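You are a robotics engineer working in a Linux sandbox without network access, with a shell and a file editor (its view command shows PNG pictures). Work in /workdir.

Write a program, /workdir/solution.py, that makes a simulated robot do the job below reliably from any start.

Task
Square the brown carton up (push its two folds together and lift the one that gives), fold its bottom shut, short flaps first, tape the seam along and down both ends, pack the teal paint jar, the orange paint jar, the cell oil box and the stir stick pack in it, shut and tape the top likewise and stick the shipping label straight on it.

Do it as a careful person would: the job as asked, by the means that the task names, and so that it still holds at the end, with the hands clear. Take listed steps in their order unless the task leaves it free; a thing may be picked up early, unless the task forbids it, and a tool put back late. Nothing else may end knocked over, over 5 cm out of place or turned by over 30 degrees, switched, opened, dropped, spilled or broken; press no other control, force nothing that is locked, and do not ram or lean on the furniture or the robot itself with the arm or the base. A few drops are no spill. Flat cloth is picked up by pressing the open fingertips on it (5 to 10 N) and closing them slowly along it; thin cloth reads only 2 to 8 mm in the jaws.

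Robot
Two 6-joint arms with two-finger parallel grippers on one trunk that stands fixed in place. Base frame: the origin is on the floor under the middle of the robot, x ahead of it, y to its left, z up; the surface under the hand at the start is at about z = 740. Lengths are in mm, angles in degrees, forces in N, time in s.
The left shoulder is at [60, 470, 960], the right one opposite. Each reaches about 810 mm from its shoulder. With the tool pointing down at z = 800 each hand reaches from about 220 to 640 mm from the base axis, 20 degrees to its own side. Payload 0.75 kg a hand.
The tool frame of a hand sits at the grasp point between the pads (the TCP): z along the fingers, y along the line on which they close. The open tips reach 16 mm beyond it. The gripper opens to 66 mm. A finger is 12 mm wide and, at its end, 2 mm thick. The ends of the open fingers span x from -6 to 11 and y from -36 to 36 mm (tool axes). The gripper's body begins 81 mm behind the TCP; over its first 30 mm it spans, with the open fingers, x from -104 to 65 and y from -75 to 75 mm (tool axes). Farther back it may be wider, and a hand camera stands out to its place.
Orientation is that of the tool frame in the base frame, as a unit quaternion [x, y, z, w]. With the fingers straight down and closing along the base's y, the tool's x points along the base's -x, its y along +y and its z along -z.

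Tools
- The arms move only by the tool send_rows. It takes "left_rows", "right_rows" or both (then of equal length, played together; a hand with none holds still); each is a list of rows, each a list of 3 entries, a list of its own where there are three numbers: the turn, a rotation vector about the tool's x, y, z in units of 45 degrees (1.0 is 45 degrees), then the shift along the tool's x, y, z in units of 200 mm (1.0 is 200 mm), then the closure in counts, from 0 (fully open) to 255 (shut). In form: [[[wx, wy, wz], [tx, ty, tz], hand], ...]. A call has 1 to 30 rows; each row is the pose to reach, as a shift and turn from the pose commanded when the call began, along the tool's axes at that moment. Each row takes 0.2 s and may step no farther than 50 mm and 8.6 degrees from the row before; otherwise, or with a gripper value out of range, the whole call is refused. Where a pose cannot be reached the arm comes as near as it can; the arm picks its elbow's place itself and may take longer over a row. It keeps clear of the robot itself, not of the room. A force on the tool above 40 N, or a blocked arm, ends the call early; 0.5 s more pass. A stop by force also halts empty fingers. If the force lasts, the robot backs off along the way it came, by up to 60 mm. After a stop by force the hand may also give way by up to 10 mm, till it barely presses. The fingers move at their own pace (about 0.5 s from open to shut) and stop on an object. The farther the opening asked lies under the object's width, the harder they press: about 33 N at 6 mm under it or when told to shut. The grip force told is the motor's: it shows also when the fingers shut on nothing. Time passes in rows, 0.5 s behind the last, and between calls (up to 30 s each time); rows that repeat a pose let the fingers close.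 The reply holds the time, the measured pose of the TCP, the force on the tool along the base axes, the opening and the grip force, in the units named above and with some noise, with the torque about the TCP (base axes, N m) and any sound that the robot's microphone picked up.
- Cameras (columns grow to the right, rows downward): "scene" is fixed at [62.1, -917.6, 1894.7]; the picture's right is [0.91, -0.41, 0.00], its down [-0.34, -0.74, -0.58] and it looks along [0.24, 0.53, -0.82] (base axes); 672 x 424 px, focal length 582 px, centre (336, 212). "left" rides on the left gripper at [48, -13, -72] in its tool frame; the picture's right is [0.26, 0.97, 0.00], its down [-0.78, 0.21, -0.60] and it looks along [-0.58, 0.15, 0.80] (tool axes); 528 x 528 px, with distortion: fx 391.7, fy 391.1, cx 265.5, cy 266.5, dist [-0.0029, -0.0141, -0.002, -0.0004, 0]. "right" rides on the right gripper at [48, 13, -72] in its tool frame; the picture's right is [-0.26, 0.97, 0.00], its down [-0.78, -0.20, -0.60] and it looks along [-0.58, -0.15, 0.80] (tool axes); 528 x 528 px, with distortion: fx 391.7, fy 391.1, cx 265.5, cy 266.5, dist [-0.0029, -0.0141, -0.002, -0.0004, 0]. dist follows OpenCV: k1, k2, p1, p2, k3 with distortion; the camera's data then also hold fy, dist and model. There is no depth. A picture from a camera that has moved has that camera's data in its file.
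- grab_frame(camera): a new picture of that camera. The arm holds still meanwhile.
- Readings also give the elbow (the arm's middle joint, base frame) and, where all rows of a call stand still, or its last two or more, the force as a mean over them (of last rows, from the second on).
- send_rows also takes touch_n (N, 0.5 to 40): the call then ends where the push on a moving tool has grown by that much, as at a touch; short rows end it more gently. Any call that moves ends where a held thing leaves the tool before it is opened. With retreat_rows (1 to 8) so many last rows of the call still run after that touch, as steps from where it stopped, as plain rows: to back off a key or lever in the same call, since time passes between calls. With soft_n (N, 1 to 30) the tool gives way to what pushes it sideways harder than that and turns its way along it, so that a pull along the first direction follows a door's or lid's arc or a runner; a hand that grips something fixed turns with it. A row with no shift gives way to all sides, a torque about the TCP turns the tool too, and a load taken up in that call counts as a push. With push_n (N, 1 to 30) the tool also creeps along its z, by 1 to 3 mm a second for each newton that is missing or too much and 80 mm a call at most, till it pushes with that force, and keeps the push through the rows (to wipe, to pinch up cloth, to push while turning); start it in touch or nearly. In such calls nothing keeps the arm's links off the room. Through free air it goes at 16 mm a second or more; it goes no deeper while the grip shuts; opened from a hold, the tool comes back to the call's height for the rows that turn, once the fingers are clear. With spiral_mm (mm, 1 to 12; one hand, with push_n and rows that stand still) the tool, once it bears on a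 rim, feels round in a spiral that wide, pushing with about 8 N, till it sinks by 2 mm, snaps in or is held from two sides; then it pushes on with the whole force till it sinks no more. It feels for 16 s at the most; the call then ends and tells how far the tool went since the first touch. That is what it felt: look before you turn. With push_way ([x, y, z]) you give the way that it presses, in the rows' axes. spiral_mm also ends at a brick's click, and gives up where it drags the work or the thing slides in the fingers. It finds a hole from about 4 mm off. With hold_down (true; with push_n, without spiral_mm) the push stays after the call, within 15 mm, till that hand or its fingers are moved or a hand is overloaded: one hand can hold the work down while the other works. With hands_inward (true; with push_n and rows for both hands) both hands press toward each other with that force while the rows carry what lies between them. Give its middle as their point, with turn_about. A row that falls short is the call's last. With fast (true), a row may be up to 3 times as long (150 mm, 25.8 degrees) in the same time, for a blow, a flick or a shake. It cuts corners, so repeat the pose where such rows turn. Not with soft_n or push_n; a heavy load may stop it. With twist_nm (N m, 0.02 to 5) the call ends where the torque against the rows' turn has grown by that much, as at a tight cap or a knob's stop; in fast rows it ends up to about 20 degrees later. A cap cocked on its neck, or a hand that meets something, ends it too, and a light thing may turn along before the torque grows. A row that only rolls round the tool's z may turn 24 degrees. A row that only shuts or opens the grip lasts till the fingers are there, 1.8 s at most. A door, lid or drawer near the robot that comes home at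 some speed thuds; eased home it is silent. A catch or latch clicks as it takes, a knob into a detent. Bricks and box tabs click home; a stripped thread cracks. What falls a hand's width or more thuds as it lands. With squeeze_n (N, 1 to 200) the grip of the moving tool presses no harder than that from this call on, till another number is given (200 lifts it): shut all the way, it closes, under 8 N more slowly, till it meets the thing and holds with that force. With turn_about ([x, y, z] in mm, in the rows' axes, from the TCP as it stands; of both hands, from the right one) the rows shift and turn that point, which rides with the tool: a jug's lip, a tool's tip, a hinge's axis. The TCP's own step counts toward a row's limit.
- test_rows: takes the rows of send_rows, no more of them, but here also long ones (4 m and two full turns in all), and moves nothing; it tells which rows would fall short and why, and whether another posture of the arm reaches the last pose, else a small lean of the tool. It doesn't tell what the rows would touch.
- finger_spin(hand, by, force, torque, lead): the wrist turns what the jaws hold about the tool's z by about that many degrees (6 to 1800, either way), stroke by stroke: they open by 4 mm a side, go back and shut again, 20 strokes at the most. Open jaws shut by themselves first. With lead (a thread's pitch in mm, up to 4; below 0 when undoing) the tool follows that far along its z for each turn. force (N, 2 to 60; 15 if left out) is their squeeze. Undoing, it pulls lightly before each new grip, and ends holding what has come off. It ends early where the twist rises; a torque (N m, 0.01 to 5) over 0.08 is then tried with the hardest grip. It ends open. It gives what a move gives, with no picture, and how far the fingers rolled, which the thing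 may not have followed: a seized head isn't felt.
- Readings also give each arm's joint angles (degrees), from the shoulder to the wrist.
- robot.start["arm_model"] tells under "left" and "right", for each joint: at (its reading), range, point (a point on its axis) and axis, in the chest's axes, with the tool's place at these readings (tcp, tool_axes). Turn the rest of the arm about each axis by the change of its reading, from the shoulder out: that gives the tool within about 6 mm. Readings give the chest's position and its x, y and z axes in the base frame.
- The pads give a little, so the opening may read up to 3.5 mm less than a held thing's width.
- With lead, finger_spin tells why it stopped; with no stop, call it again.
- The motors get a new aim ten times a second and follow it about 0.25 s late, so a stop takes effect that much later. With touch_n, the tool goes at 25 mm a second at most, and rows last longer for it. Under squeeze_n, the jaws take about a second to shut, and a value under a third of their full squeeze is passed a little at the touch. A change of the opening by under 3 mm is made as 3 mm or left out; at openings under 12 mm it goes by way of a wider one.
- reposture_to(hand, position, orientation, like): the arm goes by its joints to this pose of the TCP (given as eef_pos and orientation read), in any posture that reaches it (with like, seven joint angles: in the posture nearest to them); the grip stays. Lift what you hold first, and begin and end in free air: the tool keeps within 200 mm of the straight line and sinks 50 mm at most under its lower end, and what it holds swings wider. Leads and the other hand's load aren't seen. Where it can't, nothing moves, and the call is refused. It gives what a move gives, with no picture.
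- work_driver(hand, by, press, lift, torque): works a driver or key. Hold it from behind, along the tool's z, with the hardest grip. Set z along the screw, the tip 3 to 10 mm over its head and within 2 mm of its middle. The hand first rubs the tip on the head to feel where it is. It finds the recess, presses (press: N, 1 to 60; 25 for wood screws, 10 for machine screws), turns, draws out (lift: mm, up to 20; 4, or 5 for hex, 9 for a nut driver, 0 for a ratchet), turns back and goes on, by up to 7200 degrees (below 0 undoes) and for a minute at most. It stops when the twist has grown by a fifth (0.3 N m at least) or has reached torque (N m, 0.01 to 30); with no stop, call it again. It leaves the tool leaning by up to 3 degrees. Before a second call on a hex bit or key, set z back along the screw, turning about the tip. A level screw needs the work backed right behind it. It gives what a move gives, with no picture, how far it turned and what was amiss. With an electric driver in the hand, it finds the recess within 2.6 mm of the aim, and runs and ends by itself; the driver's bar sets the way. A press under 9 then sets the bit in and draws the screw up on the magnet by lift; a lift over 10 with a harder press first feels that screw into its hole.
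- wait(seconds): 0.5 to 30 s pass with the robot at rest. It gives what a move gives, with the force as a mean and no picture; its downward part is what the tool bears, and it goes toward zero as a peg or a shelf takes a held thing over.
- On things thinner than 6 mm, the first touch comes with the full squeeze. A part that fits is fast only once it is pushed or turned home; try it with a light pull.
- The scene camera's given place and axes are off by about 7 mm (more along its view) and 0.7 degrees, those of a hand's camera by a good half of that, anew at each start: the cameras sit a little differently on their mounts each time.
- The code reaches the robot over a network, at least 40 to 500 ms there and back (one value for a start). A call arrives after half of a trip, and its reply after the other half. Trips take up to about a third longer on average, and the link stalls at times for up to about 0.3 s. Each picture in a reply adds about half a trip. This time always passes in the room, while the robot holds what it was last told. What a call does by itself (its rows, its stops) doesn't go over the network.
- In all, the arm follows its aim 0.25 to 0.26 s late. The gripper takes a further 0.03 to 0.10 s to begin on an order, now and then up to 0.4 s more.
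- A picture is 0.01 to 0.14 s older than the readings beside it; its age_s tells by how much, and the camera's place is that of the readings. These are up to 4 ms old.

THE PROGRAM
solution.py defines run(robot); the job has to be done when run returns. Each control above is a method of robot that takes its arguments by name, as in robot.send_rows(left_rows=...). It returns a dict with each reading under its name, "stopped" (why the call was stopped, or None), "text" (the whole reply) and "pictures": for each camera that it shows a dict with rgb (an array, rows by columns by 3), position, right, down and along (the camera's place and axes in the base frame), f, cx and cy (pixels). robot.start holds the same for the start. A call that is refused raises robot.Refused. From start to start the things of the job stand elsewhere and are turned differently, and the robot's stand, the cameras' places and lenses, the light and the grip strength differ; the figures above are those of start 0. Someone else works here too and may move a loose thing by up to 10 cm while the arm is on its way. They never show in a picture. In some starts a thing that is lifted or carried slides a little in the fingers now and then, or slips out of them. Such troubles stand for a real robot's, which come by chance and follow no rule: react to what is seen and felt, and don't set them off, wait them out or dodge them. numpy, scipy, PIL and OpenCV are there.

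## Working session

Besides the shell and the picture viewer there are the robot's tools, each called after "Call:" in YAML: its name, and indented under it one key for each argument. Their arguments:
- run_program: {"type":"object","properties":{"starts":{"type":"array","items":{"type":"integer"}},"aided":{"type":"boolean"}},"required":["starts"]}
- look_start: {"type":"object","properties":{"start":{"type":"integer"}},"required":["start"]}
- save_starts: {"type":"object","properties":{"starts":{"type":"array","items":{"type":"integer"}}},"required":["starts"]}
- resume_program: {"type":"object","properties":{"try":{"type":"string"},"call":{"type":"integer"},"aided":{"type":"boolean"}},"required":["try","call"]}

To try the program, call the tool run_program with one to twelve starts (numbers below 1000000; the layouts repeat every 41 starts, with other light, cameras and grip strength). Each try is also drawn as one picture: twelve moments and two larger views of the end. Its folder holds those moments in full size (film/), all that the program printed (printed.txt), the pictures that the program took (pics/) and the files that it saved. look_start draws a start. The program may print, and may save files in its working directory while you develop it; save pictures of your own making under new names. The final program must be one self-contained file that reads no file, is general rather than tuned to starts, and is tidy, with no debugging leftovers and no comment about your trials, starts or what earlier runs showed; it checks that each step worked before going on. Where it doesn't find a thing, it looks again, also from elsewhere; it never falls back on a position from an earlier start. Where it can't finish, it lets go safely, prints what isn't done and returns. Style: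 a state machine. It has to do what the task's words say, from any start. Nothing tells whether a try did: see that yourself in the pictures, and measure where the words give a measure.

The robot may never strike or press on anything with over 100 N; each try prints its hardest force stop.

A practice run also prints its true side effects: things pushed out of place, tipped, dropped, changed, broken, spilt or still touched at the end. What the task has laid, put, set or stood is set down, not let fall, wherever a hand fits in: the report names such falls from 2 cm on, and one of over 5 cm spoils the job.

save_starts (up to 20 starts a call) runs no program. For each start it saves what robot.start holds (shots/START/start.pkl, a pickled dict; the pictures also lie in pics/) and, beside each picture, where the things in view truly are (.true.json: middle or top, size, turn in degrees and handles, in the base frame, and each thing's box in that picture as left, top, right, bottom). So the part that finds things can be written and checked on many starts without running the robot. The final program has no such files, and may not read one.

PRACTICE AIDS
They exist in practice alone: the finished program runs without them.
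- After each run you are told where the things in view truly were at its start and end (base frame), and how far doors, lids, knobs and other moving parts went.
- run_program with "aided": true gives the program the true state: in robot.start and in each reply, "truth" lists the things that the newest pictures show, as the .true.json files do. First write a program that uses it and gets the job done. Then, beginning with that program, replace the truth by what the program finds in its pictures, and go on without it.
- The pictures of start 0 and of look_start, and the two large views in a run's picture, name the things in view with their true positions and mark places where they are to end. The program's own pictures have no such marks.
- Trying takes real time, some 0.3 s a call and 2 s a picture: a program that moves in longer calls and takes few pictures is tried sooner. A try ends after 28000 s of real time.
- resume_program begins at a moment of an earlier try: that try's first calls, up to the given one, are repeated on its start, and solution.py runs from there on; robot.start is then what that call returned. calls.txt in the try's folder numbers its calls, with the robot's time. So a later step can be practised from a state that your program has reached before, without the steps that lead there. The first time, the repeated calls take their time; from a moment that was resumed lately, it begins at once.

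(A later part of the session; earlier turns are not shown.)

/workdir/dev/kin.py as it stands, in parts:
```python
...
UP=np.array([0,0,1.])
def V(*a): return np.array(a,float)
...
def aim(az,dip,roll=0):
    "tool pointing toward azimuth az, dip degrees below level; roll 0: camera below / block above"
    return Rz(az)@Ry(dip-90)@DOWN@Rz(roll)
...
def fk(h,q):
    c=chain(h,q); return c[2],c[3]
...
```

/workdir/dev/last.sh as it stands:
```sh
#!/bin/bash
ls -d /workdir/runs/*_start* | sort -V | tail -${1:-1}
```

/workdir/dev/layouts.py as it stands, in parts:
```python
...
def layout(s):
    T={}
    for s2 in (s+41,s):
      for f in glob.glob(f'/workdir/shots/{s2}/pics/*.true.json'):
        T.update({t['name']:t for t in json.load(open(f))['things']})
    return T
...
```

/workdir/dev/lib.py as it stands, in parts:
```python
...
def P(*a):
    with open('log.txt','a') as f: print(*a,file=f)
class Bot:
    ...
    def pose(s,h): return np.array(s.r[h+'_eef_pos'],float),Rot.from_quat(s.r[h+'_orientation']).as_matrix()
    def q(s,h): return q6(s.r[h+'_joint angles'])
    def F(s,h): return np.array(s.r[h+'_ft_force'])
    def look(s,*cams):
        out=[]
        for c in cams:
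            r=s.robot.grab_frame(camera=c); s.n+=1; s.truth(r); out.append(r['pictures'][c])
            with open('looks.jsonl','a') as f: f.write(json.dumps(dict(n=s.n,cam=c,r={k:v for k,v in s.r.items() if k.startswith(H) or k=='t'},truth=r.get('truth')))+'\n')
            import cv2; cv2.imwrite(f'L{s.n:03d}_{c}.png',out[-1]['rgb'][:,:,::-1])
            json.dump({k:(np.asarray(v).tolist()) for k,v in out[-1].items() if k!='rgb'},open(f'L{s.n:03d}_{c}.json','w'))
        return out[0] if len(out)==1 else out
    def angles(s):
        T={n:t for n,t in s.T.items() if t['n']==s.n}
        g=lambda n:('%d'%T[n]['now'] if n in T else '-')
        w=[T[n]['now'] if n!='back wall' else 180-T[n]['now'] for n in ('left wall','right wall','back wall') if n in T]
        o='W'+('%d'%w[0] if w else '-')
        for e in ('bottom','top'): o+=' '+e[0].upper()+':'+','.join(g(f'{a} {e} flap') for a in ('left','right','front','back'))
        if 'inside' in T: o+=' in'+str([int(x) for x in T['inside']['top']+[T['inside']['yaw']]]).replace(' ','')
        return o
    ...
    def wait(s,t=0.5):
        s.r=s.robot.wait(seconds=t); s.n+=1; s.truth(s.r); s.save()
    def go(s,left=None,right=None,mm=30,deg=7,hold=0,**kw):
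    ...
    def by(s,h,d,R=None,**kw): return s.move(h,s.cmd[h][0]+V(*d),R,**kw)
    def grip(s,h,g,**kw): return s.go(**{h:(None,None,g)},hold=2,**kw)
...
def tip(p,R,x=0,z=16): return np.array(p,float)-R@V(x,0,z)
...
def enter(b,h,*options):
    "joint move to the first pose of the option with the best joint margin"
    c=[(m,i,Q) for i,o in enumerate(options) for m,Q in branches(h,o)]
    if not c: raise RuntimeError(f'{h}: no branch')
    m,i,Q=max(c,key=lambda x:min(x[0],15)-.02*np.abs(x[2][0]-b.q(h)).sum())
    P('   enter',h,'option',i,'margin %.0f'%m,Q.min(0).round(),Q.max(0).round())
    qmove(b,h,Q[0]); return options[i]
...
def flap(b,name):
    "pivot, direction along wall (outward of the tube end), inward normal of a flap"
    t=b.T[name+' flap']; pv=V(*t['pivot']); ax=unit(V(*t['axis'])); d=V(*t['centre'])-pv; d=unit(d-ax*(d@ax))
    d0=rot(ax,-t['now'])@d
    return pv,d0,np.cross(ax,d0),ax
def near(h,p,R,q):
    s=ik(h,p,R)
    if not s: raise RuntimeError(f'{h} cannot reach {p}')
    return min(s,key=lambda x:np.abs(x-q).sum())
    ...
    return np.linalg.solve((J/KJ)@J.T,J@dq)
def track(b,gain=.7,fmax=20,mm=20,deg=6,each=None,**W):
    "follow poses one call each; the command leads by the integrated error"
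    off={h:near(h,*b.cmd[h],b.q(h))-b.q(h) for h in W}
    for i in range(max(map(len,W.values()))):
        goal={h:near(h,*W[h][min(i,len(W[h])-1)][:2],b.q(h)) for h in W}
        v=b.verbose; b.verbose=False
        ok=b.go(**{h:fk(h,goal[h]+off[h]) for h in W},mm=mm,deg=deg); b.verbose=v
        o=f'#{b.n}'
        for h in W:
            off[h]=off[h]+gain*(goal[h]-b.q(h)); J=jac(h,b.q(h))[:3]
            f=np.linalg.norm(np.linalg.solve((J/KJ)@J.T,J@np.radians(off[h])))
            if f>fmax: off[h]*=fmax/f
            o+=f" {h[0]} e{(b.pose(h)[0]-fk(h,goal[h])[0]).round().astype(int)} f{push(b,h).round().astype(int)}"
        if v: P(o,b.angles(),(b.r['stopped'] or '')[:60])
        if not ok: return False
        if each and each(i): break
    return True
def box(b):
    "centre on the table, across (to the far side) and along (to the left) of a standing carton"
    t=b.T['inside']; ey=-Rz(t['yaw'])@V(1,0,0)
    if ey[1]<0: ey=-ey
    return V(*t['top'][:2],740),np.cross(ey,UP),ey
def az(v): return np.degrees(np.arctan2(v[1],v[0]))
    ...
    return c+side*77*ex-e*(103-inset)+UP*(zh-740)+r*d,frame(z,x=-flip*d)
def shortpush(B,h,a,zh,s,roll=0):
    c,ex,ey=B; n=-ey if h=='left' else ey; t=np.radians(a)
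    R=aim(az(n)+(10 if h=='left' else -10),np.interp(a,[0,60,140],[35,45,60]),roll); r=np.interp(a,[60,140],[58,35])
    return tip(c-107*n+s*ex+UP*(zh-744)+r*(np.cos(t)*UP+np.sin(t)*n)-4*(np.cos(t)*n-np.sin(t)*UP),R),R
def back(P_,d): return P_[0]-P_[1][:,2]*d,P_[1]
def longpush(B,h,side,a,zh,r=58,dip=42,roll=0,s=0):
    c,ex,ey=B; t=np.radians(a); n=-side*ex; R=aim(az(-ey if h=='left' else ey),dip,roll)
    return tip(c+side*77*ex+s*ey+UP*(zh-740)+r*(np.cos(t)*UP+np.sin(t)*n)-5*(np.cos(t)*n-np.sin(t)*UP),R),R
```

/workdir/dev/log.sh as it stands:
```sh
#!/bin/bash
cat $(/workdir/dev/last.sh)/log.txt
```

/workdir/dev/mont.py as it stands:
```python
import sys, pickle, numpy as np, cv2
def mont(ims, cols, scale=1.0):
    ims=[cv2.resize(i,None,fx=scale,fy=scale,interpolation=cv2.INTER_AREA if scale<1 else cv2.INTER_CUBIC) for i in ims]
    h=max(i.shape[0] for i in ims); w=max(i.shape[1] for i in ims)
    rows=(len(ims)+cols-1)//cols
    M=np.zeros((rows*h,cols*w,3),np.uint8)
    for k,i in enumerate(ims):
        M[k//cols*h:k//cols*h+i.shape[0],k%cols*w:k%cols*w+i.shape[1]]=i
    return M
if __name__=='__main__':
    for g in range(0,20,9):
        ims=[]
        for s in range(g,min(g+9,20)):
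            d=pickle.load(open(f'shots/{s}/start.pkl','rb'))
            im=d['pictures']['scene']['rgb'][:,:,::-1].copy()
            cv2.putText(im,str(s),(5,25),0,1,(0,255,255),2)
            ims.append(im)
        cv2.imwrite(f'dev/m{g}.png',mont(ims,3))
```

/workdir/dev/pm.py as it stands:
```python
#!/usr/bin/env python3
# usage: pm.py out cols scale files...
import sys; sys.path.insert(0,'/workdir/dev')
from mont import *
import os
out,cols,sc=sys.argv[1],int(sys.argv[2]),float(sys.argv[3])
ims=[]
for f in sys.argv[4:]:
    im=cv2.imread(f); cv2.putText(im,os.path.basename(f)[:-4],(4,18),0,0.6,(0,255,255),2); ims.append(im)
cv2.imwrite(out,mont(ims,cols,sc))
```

```bash
cd /workdir; dev/log.sh | cut -c1-150 | tail -44 | sed 's/ T:[^ ]*//'; d=$(dev/last.sh); python3 dev/pm.py dev/a.png 3 0.6 $(ls $d/L*.png | tail -3)
```

```text
#111 r e[-4  0 -6] f[-1 -1  4] W87 B:74,0,2,-3 in[358,-132,914,-87] 
#112 r e[-4 -1 -4] f[3 1 5] W87 B:74,0,2,-3 in[358,-132,914,-87] 
#113 r e[ 2 -3 -2] f[-3 -1 10] W87 B:74,6,2,-3 in[359,-131,914,-87] 
#114 r e[ 2 -3  5] f[ 4  8 -2] W89 B:72,12,2,-3 in[364,-128,914,-86] 
#115 r e[ 4 -5  3] f[ 6 13 -7] W93 B:72,16,1,-3 in[367,-127,914,-86] 
#116 r e[1 0 3] f[ 5 11 -8] W93 B:72,30,0,-3 in[369,-126,914,-85] 
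#117 r e[-5  3  2] f[  9  12 -11] W92 B:72,44,0,-3 in[374,-122,914,-83] 
#118 r e[-6  5  1] f[ 10  10 -10] W91 B:72,59,0,-3 in[376,-121,913,-83] 
#119 r e[-4  6  3] f[  9   6 -13] W91 B:72,74,1,-3 in[376,-121,913,-83] 
#120 r e[-1  3  2] f[  6   3 -13] W88 B:72,91,3,-3 in[373,-121,913,-83] 
#121 r e[ 1  5 12] f[ 12   7 -31] W88 B:72,93,4,-3 in[373,-121,913,-83] 
#122 r e[ 2 10 19] f[ 14   9 -46] W88 B:72,96,4,-3 in[374,-120,913,-83] 
#123 r e[ 0 15 23] f[ 15   7 -53] W88 B:72,99,4,-3 in[373,-121,913,-83] 
#124 r e[ 0 22 28] f[ 13   2 -58] W88 B:72,100,4,-3 in[373,-121,913,-83] 
#125 r e[ 0 22 28] f[ 12   0 -59] W88 B:72,100,4,-3 in[373,-121,913,-83] 
#126 r p[ 366 -203  928] e[0 0 0] F[-2  0  0] g0 W88 B:72,99,4,-3 in[374,-121,913,-84] stopped in row 2 (right hand): the force on the tool 
rest W88 B:72,99,4,-3 in[374,-121,913,-84]
#128 r p[ 366 -252  981] e[-1  1 -7] F[ 0 -1 -6] g0 W88 B:72,57,3,-3 in[373,-123,913,-85] 
#129 l p[281 -40 975] e[ 8  5 -3] F[ 0 -1  1] g51 W87 B:72,57,0,-3 in[373,-119,911,-85] 
#130 l p[ 279   10 1016] e[  7   4 -12] F[ 5 -8 -3] g2 W86 B:72,57,-2,-3 in[364,-84,933,-85] 
! (array([364., -84., 740.]), array([ 1. ,  0.1, -0. ]), array([-0.1,  1. ,  0. ]))
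   enter left option 0 margin 39 [ 56.   3.  83.  31.  26. -62.] [ 66.  31.  99.  46.  36. -43.]
   qmove left [ 53.   5. 113.  88.  32.  76.] [ 61.   3.  99.  31.  36. -43.] low 1029
#132 l p[ 269    9 1039] e[ 16  11 -17] F[ 0  3 -5] g10 W93 B:72,56,-7,-3 
#133 l p[ 231  -70 1046] e[0 0 0] F[ 0 -2  0] g0 W87 B:71,56,0,-6 in[389,-97,966,-51] stopped in row 6 (left hand): the held thing left the
#133 r p[ 506 -173 1027] e[0 0 0] F[4 2 1] g0 W87 B:71,56,0,-6 in[389,-97,966,-51] stopped in row 6 (left hand): the held thing left the to
#134 l e[-2  3  8] f[  7 -19 -11] r e[-4 -3  0] f[ 8  8 -2] W86 B:70,55,-1,-5 in[407,-165,852,24] 
#135 l e[-1  3 -4] f[  8 -21  -7] r e[ 3  1 -7] f[-8 -8 10] W86 B:70,55,-1,-5 in[407,-165,852,24] 
#136 l e[ 1  4 -1] f[  9 -22  -6] r e[ 0  1 -2] f[-8 -9 11] W86 B:70,55,-1,-5 in[407,-165,852,24] 
#137 l e[-1  3  0] f[  9 -24  -6] r e[ 0 -1 -1] f[-8 -9 11] W86 B:70,55,-1,-5 in[407,-165,852,24] 
#138 l e[-1  3  0] f[  9 -23  -6] r e[-1  0  1] f[-6 -6  9] W86 B:70,55,-1,-5 in[407,-165,852,24] 
#139 l e[-1  3  0] f[ 11 -26  -7] r e[-1  1  2] f[-6 -7  8] W86 B:70,55,-1,-5 in[407,-165,852,24] 
#140 l e[-1  2  0] f[  9 -20  -5] r e[ 0 -1  2] f[-5 -6  7] W86 B:70,55,-1,-5 in[407,-165,852,24] 
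#141 l e[-1  2  1] f[ 11 -23  -7] r e[-1  0  5] f[-2 -3  2] W86 B:70,55,-1,-5 in[407,-165,852,24] 
#142 l e[-5 -1  6] f[ 12 -24 -11] r e[ 2  1 12] f[ 2  2 -9] W87 B:70,55,-1,-5 in[407,-165,852,24] 
#143 l e[-7 -2 12] f[ 17 -32 -20] r e[ 3  3 21] f[  8  10 -29] W87 B:70,55,-1,-5 in[408,-165,852,24] 
#144 l e[-6 -3 14] f[ 15 -26 -21] r e[ 5  7 30] f[  9  11 -45] W88 B:70,55,-1,-5 in[410,-164,850,23] 
#145 l e[ 3 -1 21] f[ 15 -28 -28] r e[ 9  8 40] f[  9  12 -55] W91 B:70,55,-1,-5 in[415,-162,846,-156] 
#146 l e[11  3 25] f[ 15 -32 -34] r e[10  9 45] f[ 11  15 -61] W94 B:70,55,-2,-6 in[419,-160,843,-156] 
#147 l e[11  3 25] f[ 13 -31 -34] r e[ 9  9 45] f[ 12  17 -62] W94 B:70,55,-2,-6 in[419,-160,843,-156] 
[ 1.8  5.1 20.1] [ 0.  -2.  36.2]
#150 l p[ 356  -71 1011] e[  0   0 -23] F[ 0 -1 -5] g0 W86 B:70,-,-1,-6 in[406,-168,852,25] 
#150 r p[ 393  -86 1045] e[ 0  0 -8] F[ 1  1 -6] g0 W86 B:70,-,-1,-6 in[406,-168,852,25] 
rest W86 B:70,-,-1,-6 in[406,-168,852,25]
```

View /workdir/dev/a.png

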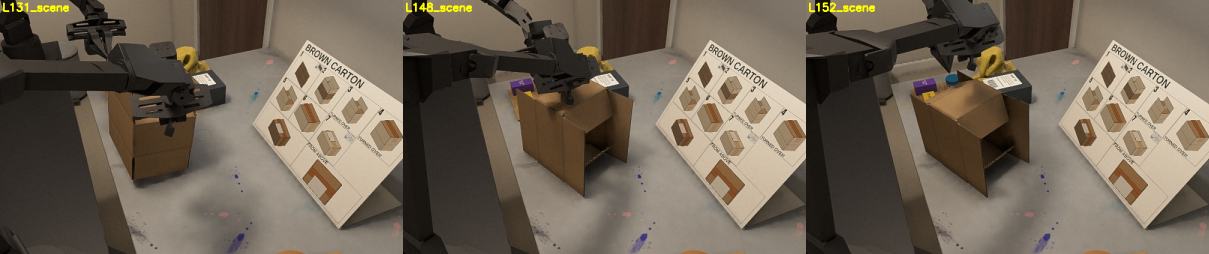

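```bash
cd /workdir
python3 - <<'E'
import re
s=open('/workdir/dev/lib.py').read()
a=s.index('def track('); e=s.index('def box(')
s=s[:a]+'''def track(b,gain=.7,fmax=24,mm=20,deg=6,each=None,**W):
    "follow poses one call each; the command leads by the integrated error; a hand that bears fmax stays"
    off={h:near(h,*b.cmd[h],b.q(h))-b.q(h) for h in W}; live=list(W)
    for i in range(max(map(len,W.values()))):
        goal={h:near(h,*W[h][min(i,len(W[h])-1)][:2],b.q(h)) for h in live}
        v=b.verbose; b.verbose=False
        ok=b.go(**{h:fk(h,goal[h]+off[h]) for h in live},mm=mm,deg=deg); b.verbose=v
        o=f'#{b.n}'
        for h in list(live):
            off[h]=off[h]+gain*(goal[h]-b.q(h))
            o+=f" {h[0]} e{(b.pose(h)[0]-fk(h,goal[h])[0]).round().astype(int)} F{b.F(h).round().astype(int)}"
            if np.linalg.norm(b.F(h))>fmax: live.remove(h)
        if v: P(o,b.angles(),(b.r['stopped'] or '')[:60])
        if not ok or not live: return False
        if each and each(i): break
    return True
'''+s[e:]
a=s.index('def shortpush('); e=s.index('def back(')
s=s[:a]+'''def shortpush(B,h,a,zh,s,roll=90):
    c,ex,ey=B; n=-ey if h=='left' else ey; t=np.radians(a)
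    R=aim(az(n),np.interp(a,[0,60,140],[45,55,78]),roll); r=np.interp(a,[60,140],[58,50])
    return tip(c-107*n+s*ex+UP*(zh-744)+r*(np.cos(t)*UP+np.sin(t)*n)-4*(np.cos(t)*n-np.sin(t)*UP),R),R
'''+s[e:]
open('/workdir/dev/lib.py','w').write(s)
E
cat > solution.py <<'E'
import sys; sys.path.insert(0,'/workdir/dev')
from lib import *
def run(robot):
    b=Bot(robot); X=V(1,0,0); Y=V(0,1,0)
    B=box(b)
    T=lambda a,roll: shortpush(B,'right',a,918,np.interp(a,[20,70],[-40,-5]),roll)
    k=90
    enter(b,'right',[(T(-30,k)[0]+UP*50-Y*20,T(-30,k)[1])]+[T(a,k) for a in (-30,0,60,150)])
    track(b,right=[T(a,k) for a in (-30,-15,0,10,20,30,45,60,75,90,105,120,135,145,145)]); b.wait(5)
    b.go(right=[T(a,k) for a in (120,90,60,30)]); b.wait(2); P('rest',b.angles())
    b.by('right',(0,-50,60)); b.grip('left',60); b.by('left',(0,50,60)); b.grip('left',255); b.look('scene'); B=box(b); P('!',B)
    side={'left':-1,'right':1}
    L=lambda h,a: longpush(B,h,side[h],a,918)
    for h,sg in (('left',1),('right',-1)): enter(b,h,[(L(h,-30)[0]+UP*80+Y*80*sg,L(h,0)[1]),L(h,-30),L(h,90)])
    b.go(**{h:[(L(h,-30)[0]+UP*70,L(h,0)[1]),L(h,-30)] for h in H})
    track(b,**{h:[L(h,a) for a in (-20,-10,0,10,20,30,40,50,60,70,80,90,95,95)] for h in H})
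    b.look('scene')
    b.wait(10); P(b.F('left'),b.F('right'))
    b.go(**{h:(b.pose(h)[0]+UP*80,None) for h in H},mm=10); b.wait(2); P('rest',b.angles())
    b.look('scene')
E
python3 dev/dry.py 037_start7 107
```

```text
DRY OK
   enter right option 0 margin 50 [  5. -13. 112.  13.  52. -19.] [ 36.  11. 128.  51.  75.  25.]
   qmove right [ 22.  -6. 101.  13.  70. -71.] [  5. -13. 123.  47.  75. -13.] low 1023
! (array([ 357., -132.,  740.]), array([ 1. ,  0.1, -0. ]), array([-0.1,  1. ,  0. ]))
   enter left option 0 margin 32 [ 59.  10.  70.  28.  30. -53.] [ 68.  38.  90.  39.  37. -38.]
   qmove left [ 53.   5. 112.  85.  32.  80.] [ 64.  10.  90.  28.  37. -39.] low 1039
   enter right option 0 margin 47 [  14.   13.   85.   49.   50. -104.] [ 29.  23. 112.  62.  76. -89.]
   qmove right [ 14. -13. 117.  42.  72.  -1.] [ 14.  14.  85.  49.  76. -89.] low 1041
```

Call:
resume_program:
  try: "037_start7"
  call: 107
  aided: true

```text
start 7: the program ran to its end; ended at 260 s after 36 calls; force stops 0; side effects: none; picture: runs/040_start7/film.png
truly, at the start (base frame, mm): brown carton middle [393.0, -88.0, 742.0], turned -87.0 degrees; teal paint jar middle [440.0, 258.0, 769.0], turned -91.0 degrees; brown carton inside top [349.0, -90.0, 818.0], turned -87.0 degrees; orange paint jar middle [438.0, 158.0, 769.0], turned -91.0 degrees; cell oil box middle [341.0, 275.0, 766.0], turned -91.0 degrees; stir stick pack middle [339.0, 172.0, 761.0], turned -91.0 degrees; shipping label middle [576.0, 122.0, 815.0], turned -91.0 degrees; order board middle [384.0, 209.0, 744.0], turned -91.0 degrees; brown carton left bottom flap middle [307.0, -62.0, 748.0], turned to 0.0 degrees (shut 90.0, open 0.0); brown carton front bottom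 flap middle [305.0, -92.0, 742.0], turned to 0.0 degrees (shut 90.0, open 0.0); brown carton left wall middle [392.0, -58.0, 748.0], turned to 2.0 degrees (shut 90.0, open 0.0); brown carton back bottom flap middle [312.0, -242.0, 751.0], turned to 0.0 degrees (shut 90.0, open 0.0); brown carton back wall middle [401.0, -238.0, 751.0], turned to 178.0 degrees (shut 90.0, open 0.0); brown carton left top flap middle [477.0, -53.0, 748.0], turned to 0.0 degrees (shut 90.0, open 0.0); brown carton front top flap middle [482.0, -83.0, 742.0], turned to 0.0 degrees (shut 90.0, open 0.0); brown carton right bottom flap middle [318.0, -272.0, 744.0], turned to -0.0 degrees (shut 90.0, open 0.0)
truly, at the end (base frame, mm): brown carton middle [272.0, -76.0, 866.0], turned -106.0 degrees; teal paint jar middle [440.0, 258.0, 769.0], turned -91.0 degrees; brown carton inside top [345.0, -98.0, 911.0], turned -106.0 degrees; orange paint jar middle [439.0, 158.0, 769.0], turned -91.0 degrees; cell oil box middle [341.0, 275.0, 766.0], turned -91.0 degrees; stir stick pack middle [339.0, 172.0, 761.0], turned -91.0 degrees; shipping label middle [576.0, 122.0, 815.0], turned -91.0 degrees; brown carton front bottom flap middle [272.0, -76.0, 955.0], turned to 0.6 degrees (shut 90.0, open 0.0); brown carton back bottom flap middle [417.0, -126.0, 955.0], turned to 0.7 degrees (shut 90.0, open 0.0); brown carton right bottom flap middle [325.0, -170.0, 928.0], turned to 66.6 degrees (shut 90.0, open 0.0); brown carton left bottom flap middle [363.0, -33.0, 925.0], turned to 71.7 degrees (shut 90.0, open 0.0); brown carton right wall middle [314.0, -203.0, 866.0], turned to 87.5 degrees (shut 90.0, open 0.0); brown carton back wall middle [417.0, -126.0, 866.0], turned to 92.5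 degrees (shut 90.0, open 0.0); brown carton left wall middle [375.0, 2.0, 866.0], turned to 87.5 degrees (shut 90.0, open 0.0); brown carton front top flap middle [272.0, -76.0, 778.0], turned to 1.4 degrees (shut 90.0, open 0.0); brown carton right top flap middle [314.0, -203.0, 782.0], turned to 0.9 degrees (shut 90.0, open 0.0)
truly, parts that move: brown carton left bottom flap turns from 90 (shut) to 0 (open) degrees: 0 at the start, 0 to 75.4 on the way, 71.7 at the end; brown carton front bottom flap turns from 90 (shut) to 0 (open) degrees: 0 at the start, -1.4 to 6.9 on the way, 0.6 at the end; brown carton left wall turns from 90 (shut) to 0 (open) degrees: 2 at the start, 2 to 90.7 on the way, 87.5 at the end; brown carton back bottom flap turns from 90 (shut) to 0 (open) degrees: 0 at the start, -4.8 to 8.1 on the way, 0.7 at the end; brown carton back wall turns from 90 (shut) to 0 (open) degrees: 178 at the start, 89.3 to 178 on the way, 92.5 at the end; brown carton left top flap turns from 90 (shut) to 0 (open) degrees: 0 at the start, -1.3 to 0 on the way, -1.3 at the end; brown carton front top flap turns from 90 (shut) to 0 (open) degrees: 0 at the start, -1.2 to 1.4 on the way, 1.4 at the end; brown carton right bottom flap turns from 90 (shut) to 0 (open) degrees: -0 at the start, -0 to 114 on the way, 66.6 at the end
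```

```bash
cd /workdir; dev/log.sh | cut -c1-150 | grep -v -e qmove -e enter| tail -44 | sed 's/ T:[^ ]*//'; d=$(dev/last.sh); python3 dev/pm.py dev/a.png 3 0.6 $(ls $d/L*.png | tail -3)
```

```text
resumed from /workdir/runs/037_start7/states.pkl 107 dist 0.7
#108 r p[ 325 -305 1023] e[ 0  0 -1] F[7 2 1] g0 W87 B:74,0,2,-3 in[358,-132,914,-87] 
#109 r e[ 0 -1  5] F[ 1 -1  3] W87 B:74,0,2,-3 in[358,-132,914,-87] 
#110 r e[-5 -1 -3] F[-6 -3 -1] W87 B:74,0,2,-3 in[358,-132,914,-87] 
#111 r e[-2  0 -1] F[-5 -2  0] W87 B:74,0,2,-3 in[358,-132,914,-87] 
#112 r e[ 1 -2 -1] F[-6 -5 -1] W87 B:74,6,2,-3 in[361,-130,914,-87] 
#113 r e[ 3 -4  0] F[-6 -7  0] W87 B:73,14,2,-3 in[363,-129,914,-87] 
#114 r e[ 1 -1  1] F[-6 -8 -1] W88 B:72,27,2,-3 in[365,-128,914,-86] 
#115 r e[-1  1  1] F[-6 -8  0] W88 B:72,42,2,-3 in[371,-124,914,-85] 
#116 r e[-3  3  2] F[-7 -7  1] W87 B:72,57,1,-3 in[375,-121,914,-83] 
#117 r e[-4  5  2] F[-6 -4  1] W87 B:72,73,1,-3 in[375,-121,913,-84] 
#118 r e[-2  4  2] F[-6 -3  4] W87 B:72,86,2,-3 in[374,-122,913,-84] 
#119 r e[-1  3  1] F[-7 -3  3] W88 B:72,101,2,-3 in[373,-122,913,-84] 
#120 r e[1 4 8] F[-8 -4 14] W88 B:72,108,3,-3 in[373,-122,912,-84] 
#121 r e[ 3  6 16] F[-9 -3 25] W88 B:72,113,4,-3 in[373,-122,912,-84] 
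#123 r p[ 331 -223  977] e[ 2  3 -2] F[ 8  4 -1] g0 W88 B:72,66,4,-3 in[367,-125,912,-85] 
rest W88 B:72,66,4,-3 in[367,-126,912,-85]
#125 r p[ 327 -276 1033] e[-2  0 -5] F[ 0  1 -5] g0 W88 B:72,66,4,-3 in[367,-126,912,-85] 
#126 l p[275 -42 973] e[ 2  3 -5] F[-3  6  0] g50 W87 B:72,66,1,-3 in[367,-124,911,-85] 
#127 l p[ 276    4 1034] e[ 3 -2 -4] F[ 6 -8 -1] g50 W87 B:72,66,1,-3 in[367,-124,911,-85] 
#128 l p[ 275    5 1033] e[ 2 -1 -6] F[ 4 -8 -3] g0 W87 B:72,66,1,-3 in[367,-124,911,-85] 
! (array([ 367., -124.,  740.]), array([ 1. ,  0.1, -0. ]), array([-0.1,  1. ,  0. ]))
#130 l p[ 256  -38 1057] e[0 3 0] F[-4  9 -4] g0 W87 B:72,66,1,-3 in[367,-124,911,-85] 
#131 r p[ 479 -209 1057] e[ 1 -3  0] F[-9 -2 -2] g0 W87 B:72,66,1,-3 in[367,-124,911,-85] 
#132 l p[ 258 -122  983] e[ 2 -1  6] F[ 0 -1  4] g0 W87 B:72,66,1,-3 in[367,-124,911,-85] 
#132 r p[ 481 -129  982] e[ 3 -3  5] F[1 0 4] g0 W87 B:72,66,1,-3 in[367,-124,911,-85] 
#133 l e[-5 -1  0] F[-1  1  2] r e[  2  -2 -14] F[12  4 -1] W87 B:72,66,1,-1 in[365,-124,911,-87] 
#134 l e[-1  2 -6] F[-6 10 -1] r e[ 2 -2 -3] F[11  4  0] W89 B:72,66,2,0 in[367,-131,911,-98] 
#135 l e[-7  0 -3] F[-7 11 -2] r e[ 2 -2  0] F[12  4 -1] W90 B:72,66,4,3 in[364,-133,911,-101] 
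#136 l e[-16  -3  -3] F[-12  14  -2] r e[ 6 -7  0] F[16  2 -1] W90 B:72,66,6,7 in[363,-137,912,-103] 
#137 l e[-27  -9  -2] F[-17  17  -1] r e[ 14 -14   2] F[22  0  0] W90 B:72,66,6,7 in[361,-143,912,-104] 
#138 r e[ 18 -17   6] F[26 -4  4] W90 B:72,67,6,7 in[356,-145,911,-104] 
[-15.2  14.1  -0.2] [22.2 -3.5  3.8]
#141 l p[ 273 -129 1042] e[  1   0 -21] F[ 1 -1 -5] g0 W87 B:71,66,0,0 in[345,-98,911,-106] 
#141 r p[ 436 -147 1062] e[ 0  0 -5] F[-4  0 -4] g0 W87 B:71,66,0,0 in[345,-98,911,-106] 
rest W87 B:71,66,0,0 in[345,-98,911,-106]
```

View /workdir/dev/a.png

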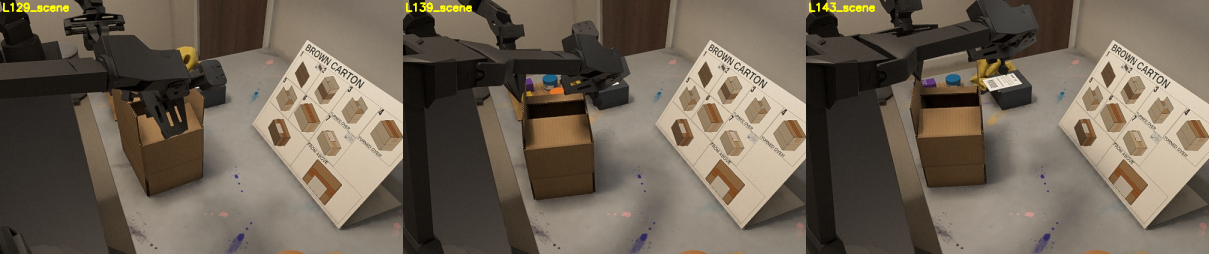

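```bash
cd /workdir
cat > solution.py <<'E'
import sys; sys.path.insert(0,'/workdir/dev')
from lib import *
def run(robot):
    b=Bot(robot); X=V(1,0,0); Y=V(0,1,0)
    b.look('scene'); c,ex,ey=B=box(b); pv=flap(b,'right bottom')[0]; P('!',B,pv)
    R=aim(az(ey),80,90)
    T=lambda i,d: (tip(pv+ey*i+ex*8-UP*d,R),R)
    track(b,right=[T(50,0),T(48,10),T(48,20),T(48,28),T(48,36),T(48,44)],fmax=16)
    b.look('right')
    d=914-(b.pose('right')[0][2]-16)-3; P('depth',d)
    track(b,right=[T(i,d) for i in (42,36,30,24,18,12,6,0)],fmax=22)
    b.look('scene'); b.wait(30); b.wait(30); P(b.angles())
    b.by('right',(0,20,70),mm=20)
    for t in (1,2,4,8,16): b.wait(t); P('rest',b.angles())
E
python3 dev/dry.py 040_start7 118
```

```text
DRY OK
! (array([ 374., -122.,  740.]), array([ 1. ,  0.1, -0. ]), array([-0.1,  1. ,  0. ])) [ 386. -231.  914.]
```

Call:
resume_program:
  try: "040_start7"
  call: 118
  aided: true

```text
start 7: the program ran to its end; ended at 315 s after 25 calls; force stops 0; side effects: kit box front bottom is still touched; picture: runs/041_start7/film.png
truly, at the start (base frame, mm): brown carton middle [393.0, -88.0, 742.0], turned -87.0 degrees; teal paint jar middle [440.0, 258.0, 769.0], turned -91.0 degrees; brown carton inside top [349.0, -90.0, 818.0], turned -87.0 degrees; orange paint jar middle [438.0, 158.0, 769.0], turned -91.0 degrees; cell oil box middle [341.0, 275.0, 766.0], turned -91.0 degrees; stir stick pack middle [339.0, 172.0, 761.0], turned -91.0 degrees; shipping label middle [576.0, 122.0, 815.0], turned -91.0 degrees; order board middle [384.0, 209.0, 744.0], turned -91.0 degrees; brown carton left bottom flap middle [307.0, -62.0, 748.0], turned to 0.0 degrees (shut 90.0, open 0.0); brown carton front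 bottom flap middle [305.0, -92.0, 742.0], turned to 0.0 degrees (shut 90.0, open 0.0); brown carton left wall middle [392.0, -58.0, 748.0], turned to 2.0 degrees (shut 90.0, open 0.0); brown carton back bottom flap middle [312.0, -242.0, 751.0], turned to 0.0 degrees (shut 90.0, open 0.0); brown carton back wall middle [401.0, -238.0, 751.0], turned to 178.0 degrees (shut 90.0, open 0.0); brown carton left top flap middle [477.0, -53.0, 748.0], turned to 0.0 degrees (shut 90.0, open 0.0); brown carton front top flap middle [482.0, -83.0, 742.0], turned to 0.0 degrees (shut 90.0, open 0.0); brown carton right bottom flap middle [318.0, -272.0, 744.0], turned to -0.0 degrees (shut 90.0, open 0.0)
truly, at the end (base frame, mm): brown carton middle [280.0, -139.0, 875.0], turned -88.0 degrees; teal paint jar middle [440.0, 258.0, 769.0], turned -91.0 degrees; brown carton inside top [359.0, -135.0, 916.0], turned -88.0 degrees; orange paint jar middle [439.0, 158.0, 769.0], turned -91.0 degrees; cell oil box middle [341.0, 275.0, 766.0], turned -91.0 degrees; stir stick pack middle [339.0, 172.0, 761.0], turned -91.0 degrees; shipping label middle [576.0, 122.0, 815.0], turned -91.0 degrees; brown carton right bottom flap middle [364.0, -207.0, 921.0], turned to 86.7 degrees (shut 90.0, open 0.0); brown carton right wall middle [361.0, -246.0, 873.0], turned to 87.5 degrees (shut 90.0, open 0.0); brown carton left bottom flap middle [355.0, -67.0, 931.0], turned to 69.2 degrees (shut 90.0, open 0.0); brown carton front bottom flap middle [285.0, -138.0, 964.0], turned to 0.7 degrees (shut 90.0, open 0.0); brown carton back bottom flap middle [441.0, -138.0, 956.0], turned to -4.1 degrees (shut 90.0, open 0.0); brown carton back wall middle [433.0, -139.0, 868.0], turned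 to 92.5 degrees (shut 90.0, open 0.0); brown carton left wall middle [352.0, -32.0, 870.0], turned to 87.5 degrees (shut 90.0, open 0.0); brown carton right top flap middle [357.0, -247.0, 788.0], turned to 0.9 degrees (shut 90.0, open 0.0); brown carton back top flap middle [429.0, -140.0, 779.0], turned to -0.7 degrees (shut 90.0, open 0.0)
truly, parts that move: brown carton left bottom flap turns from 90 (shut) to 0 (open) degrees: 0 at the start, 0 to 74.4 on the way, 69.2 at the end; brown carton front bottom flap turns from 90 (shut) to 0 (open) degrees: 0 at the start, -5.1 to 2.3 on the way, 0.7 at the end; brown carton left wall turns from 90 (shut) to 0 (open) degrees: 2 at the start, 2 to 88.6 on the way, 87.5 at the end; brown carton back bottom flap turns from 90 (shut) to 0 (open) degrees: 0 at the start, -4.3 to 0 on the way, -4.1 at the end; brown carton back wall turns from 90 (shut) to 0 (open) degrees: 178 at the start, 91.4 to 178 on the way, 92.5 at the end; brown carton left top flap turns from 90 (shut) to 0 (open) degrees: 0 at the start, -1.3 to 0 on the way, -1.3 at the end; brown carton front top flap turns from 90 (shut) to 0 (open) degrees: 0 at the start, -0.7 to 0 on the way, -0.7 at the end; brown carton right bottom flap turns from 90 (shut) to 0 (open) degrees: -0 at the start, -0 to 144.8 on the way, 86.7 at the end
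```

```bash
cd /workdir; dev/log.sh | cut -c1-150 | grep -v -e qmove -e enter| tail -44 | sed 's/ T:[^ ]*//'; d=$(dev/last.sh); python3 dev/pm.py dev/a.png 2 0.8 $(ls $d/L*.png | tail -2)
```

```text
resumed from /workdir/runs/040_start7/states.pkl 118 dist 0.9
! (array([ 374., -122.,  740.]), array([ 1. ,  0.1, -0. ]), array([-0.1,  1. ,  0. ])) [ 386. -231.  914.]
#120 r e[1 1 0] F[-7 -6  2] W87 B:72,93,1,-3 in[376,-121,913,-83] 
#121 r e[2 2 5] F[-1  0  6] W87 B:72,98,1,-3 in[376,-121,913,-83] 
#122 r e[2 0 2] F[-1  1  7] W87 B:72,112,1,-3 in[375,-121,913,-83] 
#123 r e[ 0 -2  1] F[2 2 6] W87 B:72,121,2,-3 in[374,-122,913,-83] 
#124 r e[ 0  0 -1] F[0 2 4] W87 B:72,126,2,-3 in[369,-125,913,-85] 
#125 r e[0 0 1] F[2 2 6] W88 B:72,130,2,-3 in[369,-125,913,-85] 
depth 40.299999999999955
#127 r e[-1  5 -3] F[6 7 5] W88 B:72,131,2,-3 in[369,-125,913,-85] 
#128 r e[-4  5 -3] F[4 7 3] W87 B:72,134,2,-4 in[367,-127,913,-86] 
#129 r e[-3 -3 -5] F[ 5  7 -1] W87 B:72,143,1,-4 in[364,-129,913,-87] 
#130 r e[-2  0 -3] F[ 8  8 -1] W87 B:72,143,1,-4 in[364,-129,913,-87] 
#131 r e[-2  2  0] F[8 8 0] W87 B:72,144,1,-4 in[363,-130,914,-87] 
#132 r e[-4  6  0] F[ 5 12  1] W87 B:72,144,0,-4 in[362,-131,914,-87] 
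#133 r e[-6 10  1] F[ 4 14  1] W87 B:72,144,0,-4 in[362,-133,914,-88] 
#134 r e[-7 11  3] F[ 3 18  3] W86 B:72,143,-4,-4 in[363,-136,915,-89] 
W85 B:69,143,-5,-4 in[363,-136,915,-89]
#138 r p[ 403 -240  948] e[ -2  -3 -11] F[ 0  0 -5] g0 W87 B:69,87,0,-4 in[358,-136,916,-88] 
rest W87 B:69,86,0,-4 in[359,-136,916,-88]
rest W87 B:69,86,0,-4 in[359,-135,916,-88]
rest W87 B:69,86,0,-4 in[359,-135,916,-88]
rest W87 B:69,86,0,-4 in[359,-135,916,-88]
rest W87 B:69,86,0,-4 in[359,-135,916,-88]
```

View /workdir/dev/a.png

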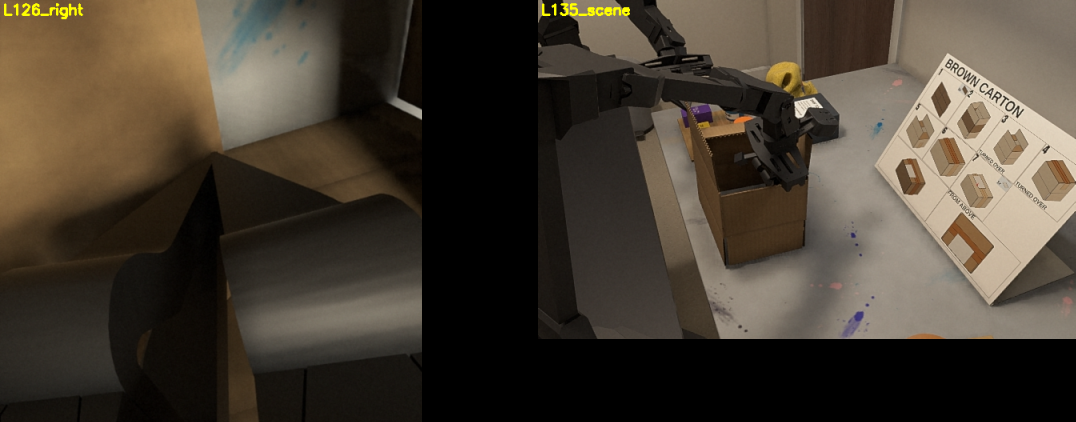

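```bash
cd /workdir
cat dev/layouts.py; python3 - <<'E'
import sys; sys.path.insert(0,'/workdir/dev')
from layouts import layout
import numpy as np
rows=[]
for s in range(41):
    L=layout(s); g=lambda n,k='centre': L[n][k] if n in L and k in L[n] else None
    ins=[v for k,v in L.items() if 'inside' in k]
    bd=L.get('order board'); gun=L.get('red tape gun'); lab=L.get('shipping label'); lf=L.get('carton leaflet')
    f=lambda t,k='centre': '%4d %4d %4d'%(t[k][0],t[k][1],t['yaw']) if t else '   -    -    -'
    rows.append((bd['centre'][1] if bd else 999,'%2d c %s b %s g %s l %s f %s'%(s,f(ins[0] if ins else None,'top'),f(bd),f(gun),f(lab),f(lf))))
for r in sorted(rows): print(r[1])
E
```

```text
import json,glob,sys,cv2
sys.path.insert(0,'/workdir/dev')
from kin import *
def layout(s):
    T={}
    for s2 in (s+41,s):
      for f in glob.glob(f'/workdir/shots/{s2}/pics/*.true.json'):
        T.update({t['name']:t for t in json.load(open(f))['things']})
    return T
if __name__=='__main__':
  from mont import mont
  ims=[]; k=.19
  px=lambda p:(int((500-p[1])*k),int((760-p[0])*k))
  for s in range(41):
    T=layout(s); im=np.full((int(760*k),int(1300*k),3),255,np.uint8)
    def rect(c,sz,yaw,col): cv2.fillPoly(im,[np.array([px(V(c[0],c[1],0)+Rz(yaw)@V(i*sz[0]/2,j*sz[1]/2,0)) for i,j in((1,1),(1,-1),(-1,-1),(-1,1))])],col)
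    for n,col in (('order board',(170,210,230)),('label feeder',(120,120,120)),('teal paint jar',(140,140,0)),('orange paint jar',(0,140,255)),('cell oil box',(140,0,140)),('stir stick pack',(0,220,240)),('red tape gun',(0,0,255))):
        if n in T: rect(T[n]['centre'],T[n]['size'],T[n]['yaw'],col)
    if 'brown carton inside' in T:
        t=T['brown carton inside']; y=t['yaw']; c=V(*t['top'])+Rz(y)@V(75,44.5,0); rect(c,(360,251),y,(60,110,160))
    cv2.line(im,px((220,500)),px((220,-800)),(0,0,0))
    for y,r,c in((470,770,(255,0,0)),(470,580,(0,160,0)),(-470,580,(0,0,255))): cv2.circle(im,px((60,y)),int(r*k),c,1)
    cv2.putText(im,str(s),(3,14),0,.5,(0,0,0)); cv2.rectangle(im,(0,0),im.shape[1::-1],(0,0,0),2); ims.append(im)
  cv2.imwrite('/tmp/m.png',mont(ims,7,1))
34 c  369 -310 -101 b  387  -85  -87 g    -    -    - l  558  -95  -98 f    -    -    -
31 c  341 -331  -96 b  357  -82 -108 g    -    -    - l  577  -29  -92 f    -    -    -
38 c  360 -237  -95 b  423  -13  -89 g    -    -    - l  620  -70  -55 f    -    -    -
12 c  304 -227  -88 b  343    8  173 g    -    -    - l  544   -8  -73 f    -    -    -
17 c  405 -224 -112 b  385   10  -79 g    -    -    - l  582  -40  -69 f    -    -    -
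 9 c  356 -277  -62 b  375   15 -177 g    -    -    - l  548   16  -82 f    -    -    -
 0 c  313 -268  -83 b  382   33  -94 g    -    -    - l  558   -1 -111 f    -    -    -
25 c  391 -237 -110 b  374   54  -83 g    -    -    - l  562    7  -90 f    -    -    -
24 c  341 -335  -54 b  373   63   81 g    -    -    - l  552 -142  -98 f    -    -    -
30 c  509 -190 -103 b  450   63  -93 g    -    -    - l  614   79  -79 f    -    -    -
13 c  436 -171 -119 b  400   66   95 g    -    -    - l  603  102 -110 f    -    -    -
 2 c  345 -238  -72 b  370   68   67 g    -    -    - l  581  -27 -116 f    -    -    -
 3 c  377 -193 -100 b  440   71   82 g    -    -    - l  611   68  -93 f    -    -    -
19 c  359 -246  -57 b  363   76   -2 g    -    -    - l  569    5  -77 f    -    -    -
 5 c  419 -340  -59 b  385   77  -96 g    -    -    - l  564  -69  -80 f    -    -    -
 4 c  369 -197  -97 b  408   80   71 g    -    -    - l  606  105  -91 f    -    -    -
14 c  356 -189  -87 b  376   83 -164 g    -    -    - l  565   31 -103 f    -    -    -
26 c  319 -248  -96 b  369   84  -98 g    -    -    - l  542    1  -89 f    -    -    -
 1 c  334 -193  -88 b  377   92    5 g    -    -    - l  580   50 -115 f    -    -    -
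33 c  437 -316    1 b  364   95   14 g    -    -    - l  578  -34 -101 f    -    -    -
18 c  423 -199  -98 b  433   96  -99 g    -    -    - l  593   88  -91 f    -    -    -
40 c  306 -180  -70 b  381  102  176 g    -    -    - l  562   58 -100 f    -    -    -
16 c  424 -161  -79 b  419  113 -104 g    -    -    - l  603   58  -96 f    -    -    -
32 c  404 -121  -84 b  387  114   92 g    -    -    - l  580  117  -97 f    -    -    -
23 c  355 -217  -90 b  382  121 -177 g    -    -    - l  554    3  -90 f    -    -    -
11 c  339 -127  -94 b  365  123  -90 g    -    -    - l  554   53  -90 f    -    -    -
29 c  378 -139  -79 b  415  127  -94 g    -    -    - l  583  100 -108 f    -    -    -
15 c  322 -125  -90 b  377  132  162 g    -    -    - l  570  107  -75 f    -    -    -
 8 c  336 -193  -86 b  374  134   -9 g    -    -    - l  554   53  -90 f    -    -    -
21 c  299 -167  -71 b  352  156 -106 g    -    -    - l  565   13 -122 f    -    -    -
10 c  351  -89 -103 b  380  166  -93 g    -    -    - l  546   94 -105 f    -    -    -
39 c  333 -245  -74 b  368  170 -161 g    -    -    - l  584   -3  -53 f    -    -    -
22 c  368 -270  -62 b  373  173  -17 g    -    -    - l  575    5  -74 f    -    -    -
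 6 c  327 -159  -75 b  369  174  -90 g    -    -    - l  546  136  -82 f    -    -    -
 7 c  349  -90  -87 b  384  209  -91 g    -    -    - l  576  122  -91 f    -    -    -
36 c  370 -111  -55 b  366  213  -82 g    -    -    - l  580  149 -112 f    -    -    -
20 c  366 -278  -92 b    -    -    - g    -    -    - l  614  -68  -59 f    -    -    -
27 c  315 -368  -77 b    -    -    - g    -    -    - l  553 -119  -98 f    -    -    -
28 c  417 -126  -88 b    -    -    - g    -    -    - l  621  131  -83 f    -    -    -
35 c  329 -176  -96 b    -    -    - g    -    -    - l  534   11 -102 f    -    -    -
37 c  355 -217  -90 b    -    -    - g    -    -    - l  554    3  -90 f    -    -    -
```

```bash
cd /workdir; tail -1 runs/041_start7/calls.txt; cat > solution.py <<'E'
import sys; sys.path.insert(0,'/workdir/dev')
from lib import *
def run(robot):
    b=Bot(robot); X=V(1,0,0); Y=V(0,1,0)
    b.by('right',(0,0,40)); b.by('left',(0,0,-6)); b.look('scene'); c,ex,ey=B=box(b); pv=flap(b,'left bottom')[0]; P('!',B,pv)
    R=aim(az(ey),80,90)
    T=lambda i,d: (tip(pv-ey*i+ex*8-UP*d,R),R)
    b.go(right=[(b.cmd['right'][0]+V(-25,40,0),R),T(48,-45)])
    track(b,right=[T(48,-15),T(48,10),T(48,25),T(48,38),T(36,40),T(26,40),T(18,40),T(12,40)],fmax=18)
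    b.go(right=[T(50,20),T(60,-60),T(180,-110)]); b.wait(1); P('rest',b.angles())
    b.grip('left',60); b.by('left',(0,50,60)); b.grip('left',255); b.look('scene'); B=box(b); P('!',B)
    side={'left':-1,'right':1}
    L=lambda h,a: longpush(B,h,side[h],a,918,s=30+side[h]*np.interp(a,[0,30],[22,0]))
    for h,sg in (('left',1),('right',-1)): enter(b,h,[(L(h,-30)[0]+UP*80+Y*80*sg,L(h,0)[1]),L(h,-30),L(h,90)])
    b.go(**{h:[(L(h,-30)[0]+UP*70,L(h,0)[1]),L(h,-30)] for h in H})
    track(b,**{h:[L(h,a) for a in (-20,-10,0,10,20,30,40,50,60,70,80,90,95,95)] for h in H})
    b.look('scene')
    b.go(**{h:(b.pose(h)[0]+UP*80,None) for h in H},mm=10); b.wait(2); P('rest',b.angles())
    b.look('scene')
E
python3 dev/dry.py 041_start7 143
```

```text
143 315.3 s wait
DRY OK
! (array([ 359., -135.,  740.]), array([ 1.,  0., -0.]), array([-0.,  1.,  0.])) [355. -32. 917.]
! (array([ 359., -135.,  740.]), array([ 1.,  0., -0.]), array([-0.,  1.,  0.]))
   enter left option 0 margin 36 [ 57.  10.  77.  30.  30. -61.] [ 67.  34.  91.  44.  38. -42.]
   qmove left [ 53.   5. 112.  87.  32.  78.] [ 63.  10.  91.  30.  38. -42.] low 1033
   enter right option 0 margin 44 [  20.   15.   81.   48.   47. -101.] [ 32.  26. 109.  62.  71. -84.]
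   qmove right [35.  4. 89.  8. 82. 33.] [ 20.  16.  81.  48.  71. -84.] low 1040
```

Call:
resume_program:
  try: "041_start7"
  call: 139
  aided: true

```text
start 7: the program ran to its end; ended at 338 s after 39 calls; force stops 0; side effects: none; picture: runs/042_start7/film.png
truly, at the start (base frame, mm): brown carton middle [393.0, -88.0, 742.0], turned -87.0 degrees; teal paint jar middle [440.0, 258.0, 769.0], turned -91.0 degrees; brown carton inside top [349.0, -90.0, 818.0], turned -87.0 degrees; orange paint jar middle [438.0, 158.0, 769.0], turned -91.0 degrees; cell oil box middle [341.0, 275.0, 766.0], turned -91.0 degrees; stir stick pack middle [339.0, 172.0, 761.0], turned -91.0 degrees; shipping label middle [576.0, 122.0, 815.0], turned -91.0 degrees; order board middle [384.0, 209.0, 744.0], turned -91.0 degrees; brown carton left bottom flap middle [307.0, -62.0, 748.0], turned to 0.0 degrees (shut 90.0, open 0.0); brown carton front bottom flap middle [305.0, -92.0, 742.0], turned to 0.0 degrees (shut 90.0, open 0.0); brown carton left wall middle [392.0, -58.0, 748.0], turned to 2.0 degrees (shut 90.0, open 0.0); brown carton back bottom flap middle [312.0, -242.0, 751.0], turned to 0.0 degrees (shut 90.0, open 0.0); brown carton back wall middle [401.0, -238.0, 751.0], turned to 178.0 degrees (shut 90.0, open 0.0); brown carton left top flap middle [477.0, -53.0, 748.0], turned to 0.0 degrees (shut 90.0, open 0.0); brown carton front top flap middle [482.0, -83.0, 742.0], turned to 0.0 degrees (shut 90.0, open 0.0); brown carton right bottom flap middle [318.0, -272.0, 744.0], turned to -0.0 degrees (shut 90.0, open 0.0)
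truly, at the end (base frame, mm): brown carton middle [222.0, -89.0, 866.0], turned -106.0 degrees; teal paint jar middle [440.0, 258.0, 769.0], turned -91.0 degrees; brown carton inside top [296.0, -110.0, 911.0], turned -106.0 degrees; orange paint jar middle [439.0, 158.0, 769.0], turned -91.0 degrees; cell oil box middle [341.0, 275.0, 766.0], turned -91.0 degrees; shipping label middle [576.0, 122.0, 815.0], turned -91.0 degrees; brown carton back bottom flap middle [360.0, -133.0, 954.0], turned to 13.7 degrees (shut 90.0, open 0.0); brown carton left bottom flap middle [313.0, -46.0, 916.0], turned to 86.3 degrees (shut 90.0, open 0.0); brown carton front bottom flap middle [235.0, -93.0, 953.0], turned to 21.6 degrees (shut 90.0, open 0.0); brown carton right bottom flap middle [277.0, -179.0, 915.0], turned to 86.6 degrees (shut 90.0, open 0.0); brown carton back wall middle [368.0, -136.0, 866.0], turned to 91.7 degrees (shut 90.0, open 0.0); brown carton left wall middle [325.0, -10.0, 866.0], turned to 88.3 degrees (shut 90.0, open 0.0); brown carton right wall middle [265.0, -215.0, 866.0], turned to 88.3 degrees (shut 90.0, open 0.0); brown carton back top flap middle [368.0, -136.0, 778.0], turned to -0.0 degrees (shut 90.0, open 0.0); brown carton left top flap middle [325.0, -9.0, 782.0], turned to -1.3 degrees (shut 90.0, open 0.0); brown carton front top flap middle [223.0, -89.0, 778.0], turned to 1.4 degrees (shut 90.0, open 0.0)
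truly, parts that move: brown carton left bottom flap turns from 90 (shut) to 0 (open) degrees: 0 at the start, 0 to 156.1 on the way, 86.3 at the end; brown carton front bottom flap turns from 90 (shut) to 0 (open) degrees: 0 at the start, -5.1 to 43.6 on the way, 21.6 at the end; brown carton left wall turns from 90 (shut) to 0 (open) degrees: 2 at the start, 2 to 92.4 on the way, 88.3 at the end; brown carton back bottom flap turns from 90 (shut) to 0 (open) degrees: 0 at the start, -4.5 to 35.4 on the way, 13.7 at the end; brown carton back wall turns from 90 (shut) to 0 (open) degrees: 178 at the start, 87.6 to 178 on the way, 91.7 at the end; brown carton left top flap turns from 90 (shut) to 0 (open) degrees: 0 at the start, -1.3 to 0 on the way, -1.3 at the end; brown carton front top flap turns from 90 (shut) to 0 (open) degrees: 0 at the start, -0.7 to 2.1 on the way, 1.4 at the end; brown carton right bottom flap turns from 90 (shut) to 0 (open) degrees: -0 at the start, -0 to 144.8 on the way, 86.6 at the end
```

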